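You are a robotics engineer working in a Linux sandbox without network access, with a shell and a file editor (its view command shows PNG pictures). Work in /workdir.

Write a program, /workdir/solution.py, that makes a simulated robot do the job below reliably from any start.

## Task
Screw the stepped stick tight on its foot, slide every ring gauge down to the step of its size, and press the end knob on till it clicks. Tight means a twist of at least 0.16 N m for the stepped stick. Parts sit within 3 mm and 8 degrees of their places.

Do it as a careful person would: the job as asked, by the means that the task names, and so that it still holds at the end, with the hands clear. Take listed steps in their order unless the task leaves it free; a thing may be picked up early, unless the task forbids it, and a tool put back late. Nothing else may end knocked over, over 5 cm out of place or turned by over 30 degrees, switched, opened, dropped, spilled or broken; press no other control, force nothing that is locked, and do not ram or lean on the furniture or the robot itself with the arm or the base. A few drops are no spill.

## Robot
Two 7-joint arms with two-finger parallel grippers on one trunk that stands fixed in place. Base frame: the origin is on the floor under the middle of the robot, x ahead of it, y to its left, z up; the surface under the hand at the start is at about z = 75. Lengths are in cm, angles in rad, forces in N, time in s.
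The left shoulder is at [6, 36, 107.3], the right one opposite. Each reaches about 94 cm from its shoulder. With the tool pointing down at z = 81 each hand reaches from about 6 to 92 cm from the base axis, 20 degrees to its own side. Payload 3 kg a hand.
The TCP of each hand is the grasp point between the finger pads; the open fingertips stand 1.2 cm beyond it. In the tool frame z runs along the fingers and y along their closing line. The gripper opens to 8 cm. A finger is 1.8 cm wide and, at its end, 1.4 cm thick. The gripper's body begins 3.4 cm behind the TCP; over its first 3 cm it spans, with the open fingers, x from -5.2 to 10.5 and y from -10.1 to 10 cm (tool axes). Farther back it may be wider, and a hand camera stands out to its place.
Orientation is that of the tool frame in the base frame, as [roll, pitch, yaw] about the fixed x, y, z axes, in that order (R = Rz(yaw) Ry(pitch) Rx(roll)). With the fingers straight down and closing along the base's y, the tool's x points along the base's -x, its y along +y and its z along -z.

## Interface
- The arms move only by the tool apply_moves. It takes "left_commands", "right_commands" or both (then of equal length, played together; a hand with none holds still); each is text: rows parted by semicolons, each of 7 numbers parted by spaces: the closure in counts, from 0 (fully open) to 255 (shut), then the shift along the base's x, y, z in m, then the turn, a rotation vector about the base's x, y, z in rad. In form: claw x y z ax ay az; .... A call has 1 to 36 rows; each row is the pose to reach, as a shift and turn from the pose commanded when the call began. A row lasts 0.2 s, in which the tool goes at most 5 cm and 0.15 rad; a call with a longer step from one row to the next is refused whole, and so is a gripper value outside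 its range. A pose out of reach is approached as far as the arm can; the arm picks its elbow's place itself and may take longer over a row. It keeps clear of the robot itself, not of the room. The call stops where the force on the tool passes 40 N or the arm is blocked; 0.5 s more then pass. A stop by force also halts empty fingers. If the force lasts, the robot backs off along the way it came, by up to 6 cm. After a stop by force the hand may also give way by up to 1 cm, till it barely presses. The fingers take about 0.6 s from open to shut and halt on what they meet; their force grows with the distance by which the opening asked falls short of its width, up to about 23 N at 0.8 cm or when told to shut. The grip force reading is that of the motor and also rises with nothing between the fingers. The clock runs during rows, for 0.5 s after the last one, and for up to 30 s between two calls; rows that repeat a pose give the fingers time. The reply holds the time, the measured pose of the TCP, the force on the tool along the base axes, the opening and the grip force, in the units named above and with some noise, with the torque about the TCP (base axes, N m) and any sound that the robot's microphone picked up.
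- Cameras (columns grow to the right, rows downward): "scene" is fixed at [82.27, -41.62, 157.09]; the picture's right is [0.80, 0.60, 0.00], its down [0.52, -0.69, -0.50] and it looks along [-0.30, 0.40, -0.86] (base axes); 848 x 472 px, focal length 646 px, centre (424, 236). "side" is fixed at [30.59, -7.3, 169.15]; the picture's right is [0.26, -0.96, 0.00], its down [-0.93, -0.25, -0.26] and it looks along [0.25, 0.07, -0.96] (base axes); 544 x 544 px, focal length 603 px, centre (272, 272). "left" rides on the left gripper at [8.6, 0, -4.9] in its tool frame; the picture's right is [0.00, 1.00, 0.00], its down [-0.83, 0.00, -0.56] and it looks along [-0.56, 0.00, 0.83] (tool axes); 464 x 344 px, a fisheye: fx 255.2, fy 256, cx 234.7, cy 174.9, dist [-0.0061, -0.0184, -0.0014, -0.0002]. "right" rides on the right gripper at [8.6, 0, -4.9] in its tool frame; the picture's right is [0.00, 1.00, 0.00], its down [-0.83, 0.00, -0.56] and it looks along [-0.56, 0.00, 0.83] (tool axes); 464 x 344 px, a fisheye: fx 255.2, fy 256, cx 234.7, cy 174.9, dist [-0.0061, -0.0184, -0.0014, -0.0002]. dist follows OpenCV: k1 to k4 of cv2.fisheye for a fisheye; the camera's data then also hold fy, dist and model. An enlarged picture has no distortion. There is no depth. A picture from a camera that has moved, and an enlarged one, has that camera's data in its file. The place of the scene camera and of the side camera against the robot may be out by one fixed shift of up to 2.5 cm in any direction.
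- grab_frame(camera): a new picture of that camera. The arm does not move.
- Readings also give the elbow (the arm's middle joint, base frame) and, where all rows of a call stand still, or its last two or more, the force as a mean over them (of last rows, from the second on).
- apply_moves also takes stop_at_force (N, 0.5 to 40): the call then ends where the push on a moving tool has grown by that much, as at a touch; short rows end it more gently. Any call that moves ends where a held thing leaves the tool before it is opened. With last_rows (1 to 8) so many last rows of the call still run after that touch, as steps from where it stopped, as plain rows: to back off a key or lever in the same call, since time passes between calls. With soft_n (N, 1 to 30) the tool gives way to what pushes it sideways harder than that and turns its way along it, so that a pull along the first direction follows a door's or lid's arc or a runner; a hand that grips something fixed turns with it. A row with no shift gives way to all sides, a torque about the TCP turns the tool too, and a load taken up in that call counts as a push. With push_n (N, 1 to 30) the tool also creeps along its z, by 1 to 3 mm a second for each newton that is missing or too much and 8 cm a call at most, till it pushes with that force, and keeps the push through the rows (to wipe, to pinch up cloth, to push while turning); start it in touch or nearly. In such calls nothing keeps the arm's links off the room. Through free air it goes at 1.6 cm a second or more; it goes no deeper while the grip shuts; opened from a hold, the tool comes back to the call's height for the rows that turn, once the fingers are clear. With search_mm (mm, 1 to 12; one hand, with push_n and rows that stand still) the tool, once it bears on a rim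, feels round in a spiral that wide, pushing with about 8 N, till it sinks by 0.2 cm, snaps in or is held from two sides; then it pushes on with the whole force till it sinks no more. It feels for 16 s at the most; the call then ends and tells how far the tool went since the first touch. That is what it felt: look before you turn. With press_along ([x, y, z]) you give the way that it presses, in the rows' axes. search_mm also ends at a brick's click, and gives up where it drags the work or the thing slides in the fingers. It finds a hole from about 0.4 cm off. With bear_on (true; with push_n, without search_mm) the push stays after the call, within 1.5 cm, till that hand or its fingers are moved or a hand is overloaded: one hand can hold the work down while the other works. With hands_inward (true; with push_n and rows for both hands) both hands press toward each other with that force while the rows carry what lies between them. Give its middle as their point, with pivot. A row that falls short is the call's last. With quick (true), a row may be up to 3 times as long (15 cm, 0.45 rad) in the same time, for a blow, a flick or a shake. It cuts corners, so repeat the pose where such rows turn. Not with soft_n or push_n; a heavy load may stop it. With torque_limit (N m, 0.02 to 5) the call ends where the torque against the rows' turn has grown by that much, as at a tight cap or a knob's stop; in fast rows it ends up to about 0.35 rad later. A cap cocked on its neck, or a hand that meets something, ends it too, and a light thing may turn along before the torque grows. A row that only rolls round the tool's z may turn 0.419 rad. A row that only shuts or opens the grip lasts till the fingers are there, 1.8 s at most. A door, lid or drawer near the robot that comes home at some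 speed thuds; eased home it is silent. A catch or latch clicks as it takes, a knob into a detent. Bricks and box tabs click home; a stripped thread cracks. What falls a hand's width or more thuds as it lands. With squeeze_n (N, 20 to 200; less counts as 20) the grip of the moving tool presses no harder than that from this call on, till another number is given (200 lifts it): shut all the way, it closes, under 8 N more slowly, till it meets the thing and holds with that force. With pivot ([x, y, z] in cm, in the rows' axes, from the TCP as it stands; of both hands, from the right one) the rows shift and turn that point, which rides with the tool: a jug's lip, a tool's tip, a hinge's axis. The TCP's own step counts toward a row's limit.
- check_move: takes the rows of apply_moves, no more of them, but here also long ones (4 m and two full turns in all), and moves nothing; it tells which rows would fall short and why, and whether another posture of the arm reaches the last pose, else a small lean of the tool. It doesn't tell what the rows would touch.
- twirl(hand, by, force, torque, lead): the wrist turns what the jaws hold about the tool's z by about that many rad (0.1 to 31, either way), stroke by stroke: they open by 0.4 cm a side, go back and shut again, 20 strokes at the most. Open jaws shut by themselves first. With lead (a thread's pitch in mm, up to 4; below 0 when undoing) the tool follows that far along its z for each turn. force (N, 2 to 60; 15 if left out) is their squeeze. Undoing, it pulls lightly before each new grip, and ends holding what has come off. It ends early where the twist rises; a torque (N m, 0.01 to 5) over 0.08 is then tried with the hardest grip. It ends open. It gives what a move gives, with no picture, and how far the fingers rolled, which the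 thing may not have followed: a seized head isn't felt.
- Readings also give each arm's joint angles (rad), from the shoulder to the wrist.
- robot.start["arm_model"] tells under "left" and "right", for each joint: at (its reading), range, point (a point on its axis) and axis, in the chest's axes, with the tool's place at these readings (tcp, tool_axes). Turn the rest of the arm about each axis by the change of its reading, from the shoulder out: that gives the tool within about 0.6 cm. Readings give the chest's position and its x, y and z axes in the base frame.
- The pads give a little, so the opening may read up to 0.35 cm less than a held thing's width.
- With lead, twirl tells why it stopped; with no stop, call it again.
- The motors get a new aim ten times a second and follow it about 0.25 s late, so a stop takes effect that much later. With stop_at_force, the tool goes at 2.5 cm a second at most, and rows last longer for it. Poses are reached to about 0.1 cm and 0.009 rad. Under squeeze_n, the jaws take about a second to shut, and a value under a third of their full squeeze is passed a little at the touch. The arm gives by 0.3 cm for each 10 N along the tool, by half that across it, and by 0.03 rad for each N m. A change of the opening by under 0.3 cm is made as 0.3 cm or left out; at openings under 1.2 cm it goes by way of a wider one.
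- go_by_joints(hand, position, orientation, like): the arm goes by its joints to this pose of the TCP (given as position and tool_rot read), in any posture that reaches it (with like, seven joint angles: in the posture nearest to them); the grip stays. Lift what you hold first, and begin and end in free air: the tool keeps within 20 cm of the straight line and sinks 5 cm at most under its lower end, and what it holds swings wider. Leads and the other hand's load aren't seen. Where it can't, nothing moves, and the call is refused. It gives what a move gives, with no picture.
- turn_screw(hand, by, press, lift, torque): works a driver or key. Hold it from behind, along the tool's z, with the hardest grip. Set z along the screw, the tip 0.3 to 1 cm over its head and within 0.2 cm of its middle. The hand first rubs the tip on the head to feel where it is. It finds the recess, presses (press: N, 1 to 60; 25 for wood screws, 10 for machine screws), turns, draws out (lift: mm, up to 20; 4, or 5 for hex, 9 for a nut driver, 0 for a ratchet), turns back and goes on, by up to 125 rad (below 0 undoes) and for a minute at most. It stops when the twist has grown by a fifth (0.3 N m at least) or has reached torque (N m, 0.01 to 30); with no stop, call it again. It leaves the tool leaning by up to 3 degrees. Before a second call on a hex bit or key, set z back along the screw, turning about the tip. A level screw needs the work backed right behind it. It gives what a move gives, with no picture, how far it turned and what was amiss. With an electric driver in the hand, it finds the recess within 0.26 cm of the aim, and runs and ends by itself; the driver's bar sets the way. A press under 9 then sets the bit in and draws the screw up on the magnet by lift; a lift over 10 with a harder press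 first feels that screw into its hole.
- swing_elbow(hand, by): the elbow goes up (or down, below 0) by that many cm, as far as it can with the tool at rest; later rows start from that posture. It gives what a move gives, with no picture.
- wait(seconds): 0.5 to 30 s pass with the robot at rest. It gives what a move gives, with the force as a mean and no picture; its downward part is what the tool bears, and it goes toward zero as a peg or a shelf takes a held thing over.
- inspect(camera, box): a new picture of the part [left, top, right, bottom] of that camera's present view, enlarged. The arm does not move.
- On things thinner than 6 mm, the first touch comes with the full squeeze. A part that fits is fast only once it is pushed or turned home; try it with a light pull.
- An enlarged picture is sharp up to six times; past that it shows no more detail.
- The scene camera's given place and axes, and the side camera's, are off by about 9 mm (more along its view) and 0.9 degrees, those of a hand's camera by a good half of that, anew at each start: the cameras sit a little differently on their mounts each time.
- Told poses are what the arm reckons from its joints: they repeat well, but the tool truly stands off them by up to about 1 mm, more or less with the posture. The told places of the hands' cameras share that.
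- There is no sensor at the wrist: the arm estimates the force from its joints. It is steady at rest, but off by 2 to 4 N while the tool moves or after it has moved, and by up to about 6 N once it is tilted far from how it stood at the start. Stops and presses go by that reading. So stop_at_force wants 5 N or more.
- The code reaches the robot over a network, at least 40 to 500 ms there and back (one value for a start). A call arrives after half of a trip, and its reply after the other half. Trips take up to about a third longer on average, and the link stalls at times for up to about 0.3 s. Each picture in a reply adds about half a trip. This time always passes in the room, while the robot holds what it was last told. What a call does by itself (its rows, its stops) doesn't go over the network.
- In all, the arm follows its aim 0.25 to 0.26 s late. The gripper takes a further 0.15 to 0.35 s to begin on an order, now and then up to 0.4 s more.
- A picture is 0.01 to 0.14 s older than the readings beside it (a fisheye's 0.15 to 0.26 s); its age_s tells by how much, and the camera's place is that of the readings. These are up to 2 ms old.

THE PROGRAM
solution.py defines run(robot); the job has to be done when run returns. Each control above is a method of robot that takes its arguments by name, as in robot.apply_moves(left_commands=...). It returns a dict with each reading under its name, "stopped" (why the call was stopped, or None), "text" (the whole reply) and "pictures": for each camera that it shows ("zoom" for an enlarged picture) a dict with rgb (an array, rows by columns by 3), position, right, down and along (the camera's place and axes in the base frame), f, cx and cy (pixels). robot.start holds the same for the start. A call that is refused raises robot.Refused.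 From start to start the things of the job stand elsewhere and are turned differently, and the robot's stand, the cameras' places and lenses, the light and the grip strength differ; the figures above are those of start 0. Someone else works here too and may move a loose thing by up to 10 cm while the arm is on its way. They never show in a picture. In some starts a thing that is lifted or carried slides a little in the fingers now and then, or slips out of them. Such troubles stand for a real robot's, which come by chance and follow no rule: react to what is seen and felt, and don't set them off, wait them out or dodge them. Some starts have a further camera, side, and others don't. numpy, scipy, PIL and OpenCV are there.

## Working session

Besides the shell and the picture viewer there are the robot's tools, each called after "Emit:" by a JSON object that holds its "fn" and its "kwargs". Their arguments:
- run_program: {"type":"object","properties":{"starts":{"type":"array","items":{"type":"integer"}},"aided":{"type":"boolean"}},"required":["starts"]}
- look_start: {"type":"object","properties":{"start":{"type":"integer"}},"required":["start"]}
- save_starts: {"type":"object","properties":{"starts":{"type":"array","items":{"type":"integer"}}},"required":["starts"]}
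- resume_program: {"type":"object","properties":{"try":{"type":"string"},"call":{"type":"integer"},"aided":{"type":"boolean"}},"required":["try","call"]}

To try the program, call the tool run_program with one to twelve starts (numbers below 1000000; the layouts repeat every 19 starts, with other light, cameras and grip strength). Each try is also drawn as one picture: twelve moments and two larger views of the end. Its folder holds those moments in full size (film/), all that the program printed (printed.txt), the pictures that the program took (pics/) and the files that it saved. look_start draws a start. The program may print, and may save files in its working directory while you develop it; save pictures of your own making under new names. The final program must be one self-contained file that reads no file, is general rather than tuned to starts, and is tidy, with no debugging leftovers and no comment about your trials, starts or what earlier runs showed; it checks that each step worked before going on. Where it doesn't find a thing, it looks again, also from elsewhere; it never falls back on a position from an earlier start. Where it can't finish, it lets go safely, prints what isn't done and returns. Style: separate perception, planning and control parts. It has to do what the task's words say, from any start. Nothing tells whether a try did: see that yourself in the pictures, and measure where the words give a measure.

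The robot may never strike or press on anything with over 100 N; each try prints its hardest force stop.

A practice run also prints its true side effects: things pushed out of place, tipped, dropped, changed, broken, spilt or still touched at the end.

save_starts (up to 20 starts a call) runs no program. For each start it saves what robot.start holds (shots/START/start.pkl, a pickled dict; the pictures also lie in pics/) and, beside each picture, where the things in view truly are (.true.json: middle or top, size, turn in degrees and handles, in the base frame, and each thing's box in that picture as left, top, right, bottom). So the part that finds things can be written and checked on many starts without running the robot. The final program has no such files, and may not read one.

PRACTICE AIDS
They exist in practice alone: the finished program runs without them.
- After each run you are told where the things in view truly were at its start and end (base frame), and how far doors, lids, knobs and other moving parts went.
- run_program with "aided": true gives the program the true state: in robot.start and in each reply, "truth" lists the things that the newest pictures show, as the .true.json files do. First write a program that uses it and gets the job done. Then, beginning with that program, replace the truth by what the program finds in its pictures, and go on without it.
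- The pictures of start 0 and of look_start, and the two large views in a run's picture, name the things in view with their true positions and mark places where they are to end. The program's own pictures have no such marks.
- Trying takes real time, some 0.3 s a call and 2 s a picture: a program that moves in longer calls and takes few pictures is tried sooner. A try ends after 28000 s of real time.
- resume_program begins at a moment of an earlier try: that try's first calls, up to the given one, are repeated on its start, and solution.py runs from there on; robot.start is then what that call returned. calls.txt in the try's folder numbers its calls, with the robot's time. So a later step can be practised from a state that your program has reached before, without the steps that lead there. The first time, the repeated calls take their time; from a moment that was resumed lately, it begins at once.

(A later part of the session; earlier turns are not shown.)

```bash
cd /workdir/dev && ls -la && cat p0_head.py p1_geom.py p2_parts.py
```

```text
total 216
drwxr-xr-x 2 agent agent  4096 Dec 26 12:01 .
drwxr-xr-x 8 agent agent  4096 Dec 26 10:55 ..
-rw-r--r-- 1 agent agent   509 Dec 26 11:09 dbg.py
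-rw-r--r-- 1 agent agent  1429 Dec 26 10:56 e1.py
-rw-r--r-- 1 agent agent  1189 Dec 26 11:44 e10.py
-rw-r--r-- 1 agent agent  1454 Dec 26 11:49 e11.py
-rw-r--r-- 1 agent agent  2040 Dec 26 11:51 e12.py
-rw-r--r-- 1 agent agent  1145 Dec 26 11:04 e2.py
-rw-r--r-- 1 agent agent  1496 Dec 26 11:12 e3.py
-rw-r--r-- 1 agent agent  1424 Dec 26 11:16 e4.py
-rw-r--r-- 1 agent agent   974 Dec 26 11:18 e5.py
-rw-r--r-- 1 agent agent   598 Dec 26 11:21 e6.py
-rw-r--r-- 1 agent agent   902 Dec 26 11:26 e7.py
-rw-r--r-- 1 agent agent  2851 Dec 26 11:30 e8.py
-rw-r--r-- 1 agent agent  2258 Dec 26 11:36 e9.py
-rw-r--r-- 1 agent agent  4807 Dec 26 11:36 exp2.py
-rw-r--r-- 1 agent agent  4196 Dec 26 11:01 exp_base.py
-rw-r--r-- 1 agent agent 22651 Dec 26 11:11 lib.py
-rw-r--r-- 1 agent agent 22651 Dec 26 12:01 lib_old.py
-rw-r--r-- 1 agent agent   497 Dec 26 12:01 p0_head.py
-rw-r--r-- 1 agent agent  7263 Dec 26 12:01 p1_geom.py
-rw-r--r-- 1 agent agent  5248 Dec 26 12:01 p2_parts.py
-rw-r--r-- 1 agent agent  8570 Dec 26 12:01 p3_view.py
-rw-r--r-- 1 agent agent  3374 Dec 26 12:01 p4_colour.py
-rw-r--r-- 1 agent agent  5519 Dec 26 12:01 p5_fit.py
-rw-r--r-- 1 agent agent   903 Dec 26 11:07 sheet.py
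-rw-r--r-- 1 agent agent  1041 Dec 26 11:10 t_col.py
-rw-r--r-- 1 agent agent   559 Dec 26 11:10 t_col2.py
-rw-r--r-- 1 agent agent   715 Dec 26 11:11 t_foot.py
-rw-r--r-- 1 agent agent  1265 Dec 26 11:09 t_foot2.py
-rw-r--r-- 1 agent agent   976 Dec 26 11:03 t_kin.py
-rw-r--r-- 1 agent agent   730 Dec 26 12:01 t_park.py
-rw-r--r-- 1 agent agent   762 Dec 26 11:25 t_shape.py
-rw-r--r-- 1 agent agent   751 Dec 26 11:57 t_shape2.py
-rw-r--r-- 1 agent agent  1114 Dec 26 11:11 t_stick.py
-rw-r--r-- 1 agent agent   712 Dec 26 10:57 v1.py
-rw-r--r-- 1 agent agent   837 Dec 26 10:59 v2.py
"""Assemble the gauge stand: screw on the stepped stick, slide the ring gauges down, press on the end knob.

The file has these parts: geometry, what is known of the parts and the gripper, perception, planning,
control, and the job itself. Lengths are in cm and angles in rad unless a name says otherwise.
"""
import functools
import itertools
from dataclasses import dataclass, field, replace

import cv2
import numpy as np
from scipy import ndimage
from scipy.spatial.transform import Rotation


# ======================================================================================================
# Geometry
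# ======================================================================================================

UP = np.array([0.0, 0.0, 1.0])
FINGERS_DOWN = np.diag([1.0, -1.0, -1.0])
STRETCHED_ELBOW = 0.55


def unit(v):
    v = np.asarray(v, float)
    return v / np.maximum(np.linalg.norm(v, axis=-1, keepdims=True), 1e-12)


def turn(vector):
    """Rotation matrix of a rotation vector."""
    return Rotation.from_rotvec(np.asarray(vector, float)).as_matrix()


def turn_vector(matrix):
    return Rotation.from_matrix(matrix).as_rotvec()


def turn_onto(a, b):
    """Shortest rotation that takes direction a onto direction b."""
    normal = np.cross(a, b)
    if np.linalg.norm(normal) < 1e-9:
        normal = across(a)[0]
    return turn(unit(normal) * angle_between(a, b))


def angle_between(a, b):
    return float(np.arctan2(np.linalg.norm(np.cross(a, b)), np.dot(a, b)))


def across(axis):
    """Two unit vectors square to the axis; the first is level."""
    first = np.cross(UP, axis)
    first = unit(first) if np.linalg.norm(first) > 1e-6 else np.array([1.0, 0.0, 0.0])
    return first, np.cross(axis, first)


def wrap(angle):
    return (angle + np.pi) % (2 * np.pi) - np.pi


def level(heading):
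    return np.array([np.cos(heading), np.sin(heading), 0.0])


def tool_axes(heading, tilt):
    """Fingers down, camera toward the heading, then tilted so that the camera's side rises."""
    return turn(np.multiply.outer(heading, UP)) @ FINGERS_DOWN @ turn(np.multiply.outer(tilt, [0.0, 1.0, 0.0]))


def all_pairs(first, second):
    """Every combination of two lists of degrees, as two arrays in rad."""
    return np.radians(np.array(list(itertools.product(first, second)), float).T)


@dataclass(frozen=True)
class Pose:
    p: np.ndarray
    R: np.ndarray

    def to_world(self, points):
        return np.asarray(points) @ self.R.T + self.p

    def to_local(self, points):
        return (np.asarray(points) - self.p) @ self.R

    def shifted(self, shift):
        return Pose(self.p + shift, self.R)

    def swing_and_twist(self):
        """The tool's lean from straight down (a level rotation vector) and its heading before that lean."""
        lean = turn_onto(-UP, self.R[:, 2])
        x = lean.T @ self.R[:, 0]
        return turn_vector(lean), float(np.arctan2(x[1], x[0]))


def poses_between(start, goal, laps=0, step=4.0, step_angle=0.13):
    """Evenly spaced poses after start up to goal; laps adds whole turns about the upright."""
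    swing0, twist0 = start.swing_and_twist()
    swing1, twist1 = goal.swing_and_twist()
    twist = wrap(twist1 - twist0) + 2 * np.pi * laps
    angle = np.linalg.norm(swing1 - swing0) + abs(twist)
    count = int(max(1, np.ceil(np.linalg.norm(goal.p - start.p) / step), np.ceil(angle / step_angle)))
    share = np.arange(1, count + 1)[:, None] / count
    axes = turn(swing0 + share * (swing1 - swing0)) @ turn((twist0 + share * twist) * UP) @ FINGERS_DOWN
    return [Pose(p, R) for p, R in zip(start.p + share * (goal.p - start.p), axes)]


class Kinematics:
    """One arm's joints, worked for many postures at a time."""

    def __init__(self, model, chest_position, chest_axes):
        chest = Pose(np.array(chest_position, float), np.array(chest_axes, float).T)
        self.rest = np.array(model["at"], float)
        self.low, self.high = np.array(model["range"], float).T
        self.points = chest.to_world(model["point"])
        self.axes = unit(np.array(model["axis"], float) @ chest.R.T)
        axes = Rotation.from_matrix(chest.R @ np.array(model["tool_axes"], float).T).as_matrix()
        self.tool = Pose(chest.to_world(model["tcp"]), axes)
        self.shoulder = self.points[0]
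        self.cross = np.array([np.cross(axis, np.eye(3)).T for axis in self.axes])

    def forward(self, joints):
        """For N postures: the TCP, the tool's axes, and each joint's point and axis."""
        delta = np.atleast_2d(joints) - self.rest
        R = np.broadcast_to(np.eye(3), (len(delta), 3, 3))
        shift = np.zeros((len(delta), 3))
        points, axes = np.empty((2, len(delta), 7, 3))
        for j, (point, axis, K) in enumerate(zip(self.points, self.axes, self.cross)):
            points[:, j], axes[:, j] = R @ point + shift, R @ axis
            angle = delta[:, j, None, None]
            R = R @ (np.eye(3) + np.sin(angle) * K + (1 - np.cos(angle)) * (K @ K))
            shift = points[:, j] - R @ point
        return R @ self.tool.p + shift, R @ self.tool.R, points, axes

    def solve(self, positions, rotations, seeds, rounds=12):
        """Postures near the seeds for N poses, and whether each is reached."""
        joints = np.array(np.broadcast_to(seeds, (len(positions), 7)))
        for _ in range(rounds + 1):
            tcp, R, points, axes = self.forward(joints)
            miss = np.hstack([(positions - tcp) / 30, turn_vector(rotations @ R.transpose(0, 2, 1))])
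            size = np.linalg.norm(miss, axis=1)
            if size.max() < 1e-3:
                break
            J = np.concatenate([np.cross(axes, tcp[:, None] - points) / 30, axes], axis=2)
            gain = np.linalg.solve(J.transpose(0, 2, 1) @ J + 2e-3 * np.eye(6), miss[..., None])
            step = (J @ gain)[..., 0]
            step *= np.minimum(1, 0.5 / np.maximum(np.abs(step).max(axis=1, keepdims=True), 1e-9))
            joints = np.clip(joints + step, self.low + 0.02, self.high - 0.02)
            joints[:, 3] = np.maximum(joints[:, 3], STRETCHED_ELBOW)
        return joints, size < 4e-3

    def slack(self, joints):
        """How far each posture is from a joint's end or a stretched elbow."""
        room = np.minimum(joints - self.low, self.high - joints).min(axis=-1)
        return np.minimum(room, joints[..., 3] - STRETCHED_ELBOW)

    def elbow_up(self, positions, rotations):
        """Postures with the elbow up for N poses, and whether each is reached."""
        wrist = positions - 20 * rotations[:, :, 2] - self.shoulder
        bearing = np.arctan2(wrist[:, 1], wrist[:, 0])
        seeds = np.tile([0.0, 0.5, 0.0, 1.7, 0.0, 1.1, 0.0], (len(positions), 1))
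        seeds[:, 0] = bearing * np.sign(self.axes[0, 2])
        _, R, _, axes = self.forward(seeds)
        lean = np.cross(R[:, :, 2], rotations[:, :, 2])
        cosine = np.sum(R[:, :, 2] * rotations[:, :, 2], axis=1)
        R = turn(unit(lean) * np.arccos(np.clip(cosine, -1, 1))[:, None]) @ R
        roll = np.arctan2(np.sum(R[:, :, 1] * rotations[:, :, 0], axis=1),
                          np.sum(R[:, :, 0] * rotations[:, :, 0], axis=1))
        middle = (self.low[6] + self.high[6]) / 2
        seeds[:, 6] = middle + wrap(roll * np.sign(self.axes[6] @ self.tool.R[:, 2]) - middle)
        return self.solve(positions, rotations, seeds, rounds=20)

    def along(self, joints, path):
        """The postures along a path of poses, or None if the arm can't follow it."""
        postures = []
        for pose in path:
            joints, reached = self.solve(pose.p[None], pose.R[None], joints, rounds=6)
            if not reached[0]:
                return None
            postures.append(joints[0])
        return np.array(postures)


# ======================================================================================================
# What is known of the parts and the gripper
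# ======================================================================================================

class Shape:
    """A turned shape, given by its profile as (height, radius) from its lower end.

    bore is the radius of a hole right through, grip the stretch of heights that the pads are to take,
    and seat the height on the stick at which its lower end belongs."""

    def __init__(self, name, profile, bore=0.0, grip=None, seat=None):
        self.name, self.bore, self.grip, self.seat = name, bore, grip, seat
        self.profile = np.array(profile, float)
        self.slabs = np.array([(a[0], b[0], a[1], b[1]) for a, b in zip(profile, profile[1:]) if b[0] > a[0]])
        self.length = self.profile[-1, 0]
        self.radius = self.profile[:, 1].max()
        self.surface = self.points_apart(0.13)
        self.sparse_surface = self.points_apart(0.6)

    def radius_at(self, height):
        return float(np.interp(height, *self.profile.T))

    def height_at(self, radii):
        """How high the shape reaches at these distances from its axis."""
        heights = np.linspace(self.length, 0, 300)
        reach = np.maximum.accumulate(np.interp(heights, *self.profile.T))
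        return np.append(heights, 0.0)[np.searchsorted(reach, radii)]

    def points_apart(self, spacing):
        corners = np.vstack([(0, self.bore), self.profile, (self.length, self.bore)])
        line = np.vstack([np.linspace(a, b, int(np.linalg.norm(b - a) / spacing) + 2)[1:]
                          for a, b in zip(corners, corners[1:])])
        return np.vstack([circle(radius, int(6.3 * radius / spacing) + 3) + UP * z for z, radius in line])


def circle(radius, count):
    angle = np.linspace(0, 2 * np.pi, count, endpoint=False)
    return radius * np.stack([np.cos(angle), np.sin(angle), 0 * angle], axis=1)


COLLAR, STEP, STEP_COUNT, RING_HEIGHT = 1.8, 1.6, 7, 0.9
BOSS_TOP, STUD_TOP, THREAD_PITCH_MM = 1.6, 2.7, 1.25
BOARD_TOP, PEG_TOP = 1.0, 2.0


def stick_profile():
    profile = [(0, 1.62), (0.08, 1.7), (COLLAR - 0.08, 1.7), (COLLAR, 1.62), (COLLAR, 1.165)]
    for k in range(STEP_COUNT):
        top, radius = COLLAR + STEP * (k + 1), 1.165 - 0.1 * k
        profile += [(top - 0.1, radius), (top, radius - 0.1)]
    return profile + [(13.0, 0.35), (13.8, 0.35), (13.9, 0.25)]


FOOT = Shape("foot", [(0, 4.8), (0.65, 4.8), (0.8, 4.65), (0.8, 2.1), (BOSS_TOP - 0.1, 2.1), (BOSS_TOP, 2.0),
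                      (BOSS_TOP, 0.4), (STUD_TOP, 0.4)])
STICK = Shape("stepped stick", stick_profile(), grip=(11.8, 13.0))
KNOB = Shape("end knob", [(0, 0.95), (1.45, 0.95), (1.6, 0.85), (1.68, 0.68), (1.85, 0.3), (1.9, 0.1)],
             grip=(0.5, 1.4), seat=13.0)
RINGS = [Shape(f"{colour} ring gauge", [(0, 1.5 - 0.1 * k), (RING_HEIGHT, 1.5 - 0.1 * k)], bore=1.2 - 0.1 * k,
               grip=(0.0, RING_HEIGHT), seat=COLLAR + STEP * k)
         for k, colour in enumerate(["blue", "orange", "green", "purple", "yellow", "red", "teal"])]
LOOSE = [STICK, *RINGS, KNOB]


def hull_points(sections, spacing):
    """Points on the skin of a body whose sections are rectangles (z, x from, x to, y from, y to)."""
    sections = np.array(sections, float)
    layers = np.vstack([np.linspace(a, b, int(np.abs(b - a).max() / spacing) + 2)
                        for a, b in zip(sections, sections[1:])])
    points = []
    for k, (z, x0, x1, y0, y1) in enumerate(layers):
        xs, ys = (np.linspace(a, b, int(abs(b - a) / spacing) + 2) for a, b in ((x0, x1), (y0, y1)))
        points += [(x, y, z) for x in xs for y in ys if k == 0 or x in (x0, x1) or y in (y0, y1)]
    return np.unique(np.array(points), axis=0)


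HAND_BODY = np.vstack([
    hull_points([(-3.4, -1.3, 1.3, -10, 10), (-4.7, -1.9, 1.9, -10, 10), (-8, -2.6, 2.6, -10, 10),
                 (-10, -3.1, 3.1, -10, 10)], 1.0),                                          # housing
    hull_points([(-3.8, -5.2, -2.8, -1.8, 1.8), (-7.6, -5.2, -2.8, -1.8, 1.8)], 0.7),       # box at its back
    hull_points([(-3.3, 8.6, 9.3, -1.5, 1.5), (-5.3, 6.8, 10.6, -1.5, 1.5), (-7.3, 8, 8.8, -1.5, 1.5)], 0.7),
    hull_points([(-5.9, 7.4, 8.6, -0.6, 0.6), (-9.6, 2.0, 3.2, -0.6, 0.6)], 0.6),           # camera and its stalk
    *(circle(5.5, 30) - UP * depth for depth in np.arange(11.0, 28.0, 1.5))])               # wrist


@functools.lru_cache(maxsize=None)
def finger_points(opening, shut_to=None):
    """Points on both fingers at an opening, and on the way they go when they shut to a narrower one."""
    inner, outer = (shut_to or opening) / 2, opening / 2
    one = hull_points([(1.2, -0.7, 0.7, inner, outer + 1.4), (1.0, -0.9, 0.9, inner, outer + 1.4),
                       (-0.6, -0.9, 0.9, inner, outer + 1.5), (-2.0, -1.0, 1.0, inner + 1.0, outer + 2.6),
                       (-3.4, -1.0, 1.0, inner + 1.0, outer + 2.6)], 0.45)
    return np.vstack([one, one * (1, -1, 1)])


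def on_pads(points):
    """Which points (tool frame) lie well within the pads, seen along the closing line."""
    x, z = np.abs(points[..., 0]), np.abs(points[..., 2] - 0.3)
    return (x < 0.78) & (z < 0.78) & (x + z < 1.4)
```

```bash
cd /workdir/dev && cat p3_view.py p4_colour.py p5_fit.py
```

```text
# ======================================================================================================
# Perception: pictures and parts
# ======================================================================================================

class Mount:
    """How a camera truly sits against its told place, and the colour cast of its pictures.

    offset is what the arm that carries it must add to its told positions to agree with the other arm."""

    def __init__(self):
        self.error = np.zeros(6)
        self.offset = np.zeros(3)
        self.cast = np.zeros(2)

    def correct(self, told, extra=0.0):
        error = self.error + extra
        return Pose(told.to_world(error[:3]) + self.offset, told.R @ turn(error[3:]))


class View:
    """A picture with its camera."""

    FISHEYE_RIM = 1.02

    def __init__(self, picture, mount):
        self.rgb, self.mount = picture["rgb"], mount
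        self.size = np.array(self.rgb.shape[1::-1])
        axes = np.array([picture["right"], picture["down"], picture["along"]], float).T
        self.told = Pose(np.array(picture["position"], float), Rotation.from_matrix(axes).as_matrix())
        self.focal = np.array([picture["f"], picture.get("fy", picture["f"])], float)
        self.centre = np.array([picture["cx"], picture["cy"]], float) - 0.5
        self.fisheye = np.array(picture["dist"], float) if picture.get("model") == "fisheye" else None
        self.maps = {}

    @property
    def pose(self):
        return self.mount.correct(self.told)

    def bend(self, angle):
        return angle * (1 + sum(k * angle ** (2 * i + 2) for i, k in enumerate(self.fisheye)))

    def project(self, points, pose=None):
        local = (pose or self.pose).to_local(points)
        flat, depth = local[..., :2], local[..., 2:]
        if self.fisheye is None:
            image = np.where(depth > 0.5, flat / np.maximum(depth, 0.5), 50.0)
        else:
            radius = np.linalg.norm(flat, axis=-1, keepdims=True) + 1e-9
            angle = np.arctan2(radius, depth)
            image = np.where(angle < self.FISHEYE_RIM, flat / radius * self.bend(angle), 50.0)
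        return image * self.focal + self.centre

    def rays(self, pixels):
        """The directions in which pixels of a picture without distortion look."""
        image = (np.asarray(pixels, float) - self.centre) / self.focal
        return unit(np.concatenate([image, np.ones(image.shape[:-1] + (1,))], axis=-1)) @ self.pose.R.T

    def at_height(self, pixels, z):
        rays, eye = self.rays(pixels), self.pose.p
        return eye + rays * ((z - eye[2]) / np.minimum(rays[..., 2:], -1e-3))

    def inside(self, pixels, border=0):
        return np.all((pixels >= border) & (pixels <= self.size - 1 - border), axis=-1)

    def scale_at(self, point):
        """Pixels to the cm at a point."""
        return self.focal[0] / np.linalg.norm(point - self.pose.p)


def once_per_view(make):
    """Keep the map that a function makes of a view with that view."""
    @functools.wraps(make)
    def kept(view, *arguments):
        if (make, arguments) not in view.maps:
            view.maps[make, arguments] = make(view, *arguments)
        return view.maps[make, arguments]
    return kept


def sample(image, pixels):
    """The image's values at any array of pixel places."""
    pixels = np.asarray(pixels, np.float32)
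    flat = pixels.reshape(-1, 2)
    padded = np.resize(flat, (-(-len(flat) // 1024), 1024, 2))
    values = cv2.remap(image, padded, None, cv2.INTER_LINEAR, borderMode=cv2.BORDER_REPLICATE)
    return values.reshape((-1,) + image.shape[2:])[:len(flat)].reshape(pixels.shape[:-1] + image.shape[2:])


@dataclass(frozen=True)
class Part:
    """A turned part at a place: its shape, the middle of its lower end and its axis."""
    shape: Shape
    origin: np.ndarray
    axis: np.ndarray

    @classmethod
    def around(cls, shape, middle, axis):
        return cls(shape, middle - axis * shape.length / 2, axis)

    def at(self, height):
        return self.origin + height * self.axis

    @property
    def middle(self):
        return self.at(self.shape.length / 2)

    @property
    def tilt(self):
        return angle_between(self.axis, UP)

    @property
    def frame(self):
        return Pose(self.origin, np.array([*across(self.axis), self.axis]).T)

    def flipped(self):
        return Part.around(self.shape, self.middle, -self.axis)

    def moved(self, change):
        """Shifted by the first three numbers and leaned about its middle by the last two."""
        return Part.around(self.shape, self.middle + change[:3], unit(self.axis + change[3:] @ across(self.axis)))

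    def seen_from(self, pose):
        return Part(self.shape, pose.to_local(self.origin), self.axis @ pose.R)

    def carried_by(self, pose):
        return Part(self.shape, pose.to_world(self.origin), pose.R @ self.axis)

    def hit_by(self, starts, rays):
        """Which of the rays meet the part."""
        frame = self.frame
        starts, rays = frame.to_local(starts)[..., None, :], (rays @ frame.R)[..., None, :]
        z, dz = starts[..., 2], np.where(np.abs(rays[..., 2]) < 1e-6, 1e-6, rays[..., 2])
        a, b, c = (np.sum((u * v)[..., :2], axis=-1) for u, v in ((rays, rays), (rays, starts), (starts, starts)))
        low, high, r_low, r_high = self.shape.slabs.T
        enter, leave = np.maximum(np.sort([(low - z) / dz, (high - z) / dz], axis=0), 0)
        slope = (r_high - r_low) / (high - low)
        r, dr = r_low + slope * (z - low), slope * dz
        A, B, C = a - dr ** 2, b - r * dr, c - r ** 2
        nearest = np.clip(-B / np.where(np.abs(A) < 1e-9, 1e-9, A), enter, leave)
        within = np.any([(A * t + 2 * B) * t + C < 0 for t in (enter, leave, nearest)], axis=0)
        beside_bore = np.any([(a * t + 2 * b) * t + c > self.shape.bore ** 2 for t in (enter, leave)], axis=0)
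        return np.any(within & beside_bore & (leave > enter), axis=-1)

    def rim_points(self, rims, spacing):
        """Points on rims, the rim's direction at each, and the direction that leads off the material."""
        frame = self.frame
        circles = [circle(1.0, int(np.clip(6.3 * radius / spacing, 16, 120))) @ frame.R.T for _, radius in rims]
        points = np.vstack([self.at(z) + radius * out for (z, radius), out in zip(rims, circles)])
        off = np.vstack([out * (-1 if radius == self.shape.bore else 1) for (_, radius), out in zip(rims, circles)])
        return points, np.cross(self.axis, off), off

    def silhouette(self, eye, spacing=0.12):
        """Points of the part's outline as seen from the eye, and the outward direction at each."""
        start = eye - self.origin
        height = start @ self.axis
        distance = max(np.linalg.norm(start - height * self.axis), 1e-6)
        toward = unit(start - height * self.axis)
        holes = [(0, self.shape.bore), (self.shape.length, self.shape.bore)] if self.shape.bore else []
        points, tangents, _ = ([rows] for rows in self.rim_points([*self.shape.profile, *holes], spacing))
        for low, high, r_low, r_high in self.shape.slabs:
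            slope = (r_high - r_low) / (high - low)
            cosine = (r_low + slope * (height - low)) / distance
            count = int((high - low) * distance / np.linalg.norm(start) / spacing)
            if abs(cosine) < 1 and count:
                z = low + (high - low) * (np.arange(count)[:, None] + 0.5) / count
                for sign in (1, -1):
                    out = cosine * toward + sign * np.sqrt(1 - cosine ** 2) * np.cross(self.axis, toward)
                    points.append(self.origin + z * self.axis + (r_low + slope * (z - low)) * out)
                    tangents.append(np.tile(self.axis + slope * out, (count, 1)))
        points, tangents = np.vstack(points), np.vstack(tangents)
        normals = unit(np.cross(points - eye, tangents))
        ahead, behind = (self.hit_by(eye, unit(points + nudge * normals - eye)) for nudge in (0.004, -0.004))
        normals[ahead] *= -1
        return points[ahead != behind], normals[ahead != behind]

    def visible_rims(self, eye, rims, spacing=0.12):
        """The points of these rims that the eye sees, and the direction off the material at each."""
        points, tangents, off = self.rim_points(rims, spacing)
        back = unit(eye - points)
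        normals = unit(np.cross(back, tangents))
        normals *= np.sign(np.sum(normals * off, axis=1))[:, None]
        seen = ~self.hit_by(points + 0.01 * back + 0.005 * off, back)
        return points[seen], normals[seen]

# ======================================================================================================
# Perception: colours
# ======================================================================================================

TABLE_TINT = np.array([0.26, -0.29])

# For each ring: in which direction (degrees) its tint lies from the table's, within how much, and how far at least.
RING_TINTS = dict(zip(RINGS, [(130, 18, 0.62), (299, 16, 0.25), (215, 22, 0.3), (68, 20, 0.3), (263, 18, 0.25),
                              (0, 22, 0.3), (175, 14, 0.45)]))


def ramp(value, zero, one):
    return np.clip((value - zero) / (one - zero), 0, 1).astype(np.float32)


@once_per_view
def smooth(view):
    return cv2.GaussianBlur(view.rgb.astype(np.float32), (0, 0), 0.8)


def raw_tint(colour):
    """Red and blue against green, in logarithms: it does not change with shade, and grey is zero."""
    log = np.log(colour + 6)
    return log[..., [0, 2]] - log[..., [1]]


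def colour_cast(view):
    """The cast of a camera, from a picture that shows mostly table."""
    tints, cast = raw_tint(smooth(view)).reshape(-1, 2) - TABLE_TINT, np.zeros(2)
    for spread in (0.22, 0.12, 0.06, 0.05):
        near = tints[np.linalg.norm(tints - cast, axis=1) < spread]
        cast = np.median(near, axis=0) if len(near) else cast
    return cast


@once_per_view
def tint(view):
    return (raw_tint(smooth(view)) - view.mount.cast).astype(np.float32)


@once_per_view
def off_wood(view):
    """For each pixel how far its tint is from the table's, and in which direction (degrees)."""
    a, b = np.moveaxis(tint(view) - TABLE_TINT, -1, 0)
    return np.hypot(a, b), np.degrees(np.arctan2(b, a))


@once_per_view
def table_brightness(view):
    green = smooth(view)[..., 1]
    wood = green[(off_wood(view)[0] < 0.06) & (green > 35)]
    return np.median(wood) if len(wood) > 4000 else 95.0


@once_per_view
def lightness(view):
    """Brightness with the table's in this picture as 1."""
    return smooth(view)[..., 1] / table_brightness(view)


@once_per_view
def greyness(view):
    return ramp(np.linalg.norm(tint(view), axis=-1), 0.30, 0.17)


@once_per_view
def looks_wooden(view):
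    return ramp(off_wood(view)[0], 0.24, 0.17) * ramp(lightness(view), 0.12, 0.22)


@once_per_view
def looks_dark(view):
    dull = ramp(np.linalg.norm(tint(view), axis=-1), 0.5, 0.4)
    return np.maximum(greyness(view) * ramp(lightness(view), 1.5, 1.1), dull * ramp(lightness(view), 0.55, 0.35))


@once_per_view
def looks_metal(view):
    return greyness(view) * ramp(lightness(view), 0.5, 0.9)


@once_per_view
def has_tint_of(view, ring):
    direction, spread, least = RING_TINTS[ring]
    distance, angle = off_wood(view)
    return ramp(distance, least - 0.1, least + 0.05) * ramp(np.abs((angle - direction + 180) % 360 - 180),
                                                            spread + 8, spread - 2)


@once_per_view
def looks_like(view, shape):
    """For each pixel how much it looks like the part; of a ring, the bright face most."""
    if shape in RING_TINTS:
        tinted, brightness = has_tint_of(view, shape), smooth(view).max(axis=-1)
        face = np.percentile(brightness[tinted > 0.5], 90) if (tinted > 0.5).any() else 255
        return tinted * ramp(brightness, -0.3 * face, face)
    return looks_metal(view) if shape is STICK else looks_dark(view)

# ======================================================================================================
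# Perception: fitting a part to the edges in pictures
# ======================================================================================================

def expected_edges(part, eye):
    """Where the part should show edges, and the direction off the part at each."""
    shape = part.shape
    if shape is STICK and part.tilt < 0.6:
        # Upright, its sides mirror the table; only the collar's top and the chamfers stand out.
        return part.visible_rims(eye, [(low, wide) for low, _, wide, narrow in shape.slabs if narrow < wide])
    points, outward = part.silhouette(eye)
    if shape.bore:
        face = shape.length if (eye - part.middle) @ part.axis > 0 else 0.0
        rim, off = part.visible_rims(eye, [(face, shape.radius), (face, shape.bore)])
        far = np.abs((points - part.at(face)) @ part.axis) > 0.01
        points, outward = np.vstack([points[far], rim]), np.vstack([outward[far], off])
    return points, outward


@dataclass
class Edges:
    """Points of a part (in its own frame) with the picture's edges found for them."""
    view: View
    local: np.ndarray
    pixels: np.ndarray
    normals: np.ndarray
    scale: float
    sought: int

    def misses(self, frame, camera):
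        """How far each point lies from its edge, in cm at the part."""
        shown = self.view.project(frame.to_world(self.local), camera)
        return np.sum((shown - self.pixels) * self.normals, axis=1) / self.scale


def find_edges(view, part, reach, others):
    """Seek the picture's edge within reach of each place where one is expected and no other part hides it."""
    camera, scale = view.pose, view.scale_at(part.middle)
    points, outward = expected_edges(part, camera.p)
    pixels = view.project(points, camera)
    normals = unit(view.project(points + 0.02 * outward, camera) - pixels)
    keep = view.inside(pixels, 4)
    for other in others:
        keep &= ~other.hit_by(points, unit(camera.p - points))
    points, pixels, normals = points[keep], pixels[keep], normals[keep]
    if len(points) < 8:
        return None
    span = int(np.ceil(max(2.0, reach * scale)))
    offsets = np.arange(-span - 3, span + 4)
    lines = pixels[:, None] + offsets[:, None] * normals[:, None]
    colour, like = sample(smooth(view), lines), sample(looks_like(view, part.shape), lines)
    contrast = np.linalg.norm(colour[:, 4:-2] - colour[:, 2:-4], axis=-1)
    leaving = np.clip(like[:, :-6] + like[:, 1:-5] - like[:, 5:-1] - like[:, 6:], 0, None) / 2
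    score = contrast / (contrast + 25) * leaving * np.exp(-0.5 * (offsets[3:-3] / span) ** 2)
    best, rows = score.argmax(axis=1), np.arange(len(points))
    found = score[rows, best] > 0.04
    padded = np.pad(contrast, ((0, 0), (2, 2)))
    best = best + 1 + np.argmax([padded[rows, best + k] for k in (1, 2, 3)], axis=0)
    before, peak, after = (padded[rows, best + k] for k in (-1, 0, 1))
    fine = np.clip((after - before) / (2 * np.maximum(2 * peak - before - after, 1e-6)), -1, 1)
    pixels = pixels + (best - 2 - span + fine)[:, None] * normals
    return Edges(view, part.frame.to_local(points[found]), pixels[found], normals[found], scale, len(points))


def fit_part(part, views, reaches, freedom=(1, 1, 1, 0.5, 0.5), others=(), mount=None):
    """Move the part till it lies on the edges in all views, seeking them ever nearer (reaches).

    freedom is how far each of its three shifts and two leans may be off (0: not at all). With a mount, the
    camera's error is fitted along. Gives the part, and the share of its expected edges that were met."""
    first, share = part, 0.0
    spread = np.concatenate([freedom, [0.6] * 3 + [0.012] * 3 if mount else np.zeros(6)])
    free = np.flatnonzero(spread)
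    for reach in reaches:
        edges = [e for e in (find_edges(view, part, reach, others) for view in views) if e is not None]
        if sum(len(e.pixels) for e in edges) < 10:
            return part, 0.0
        frame, middle, sideways = part.frame, part.middle, np.array(across(part.axis))
        so_far = np.concatenate([middle - first.middle, sideways @ (part.axis - first.axis),
                                 mount.error if mount else np.zeros(6)])

        def misses(change):
            lean = turn(np.cross(part.axis, change[3:5] @ sideways))
            moved = Pose(middle + change[:3] + lean @ (frame.p - middle), lean @ frame.R)
            return np.concatenate([e.misses(moved, e.view.mount.correct(e.view.told, change[5:])) for e in edges])

        miss = misses(np.zeros(11))
        J = np.array([(misses(np.eye(11)[k] * 1e-4) - miss) / 1e-4 for k in free]).T
        grain = np.concatenate([np.full(len(e.pixels), max(0.012, 0.7 / e.scale)) for e in edges])
        step = np.zeros(len(free))
        for width in (1.0, 0.5, 0.3, 0.2, 0.2):
            noise = np.maximum(grain, reach * width)
            weight = 0.1 / (1 + ((miss + J @ step) / noise) ** 2) ** 2 / noise ** 2
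            step = -np.linalg.solve(J.T @ (J * weight[:, None]) + np.diag(spread[free] ** -2.0),
                                    J.T @ (weight * miss) + so_far[free] / spread[free] ** 2)
        change = np.zeros(11)
        change[free] = step
        part = part.moved(change[:5])
        if mount:
            mount.error = mount.error + change[5:]
        share = np.sum(np.abs(miss + J @ step) < np.maximum(0.04, 2 * grain)) / sum(e.sought for e in edges)
    return part, float(share)
```

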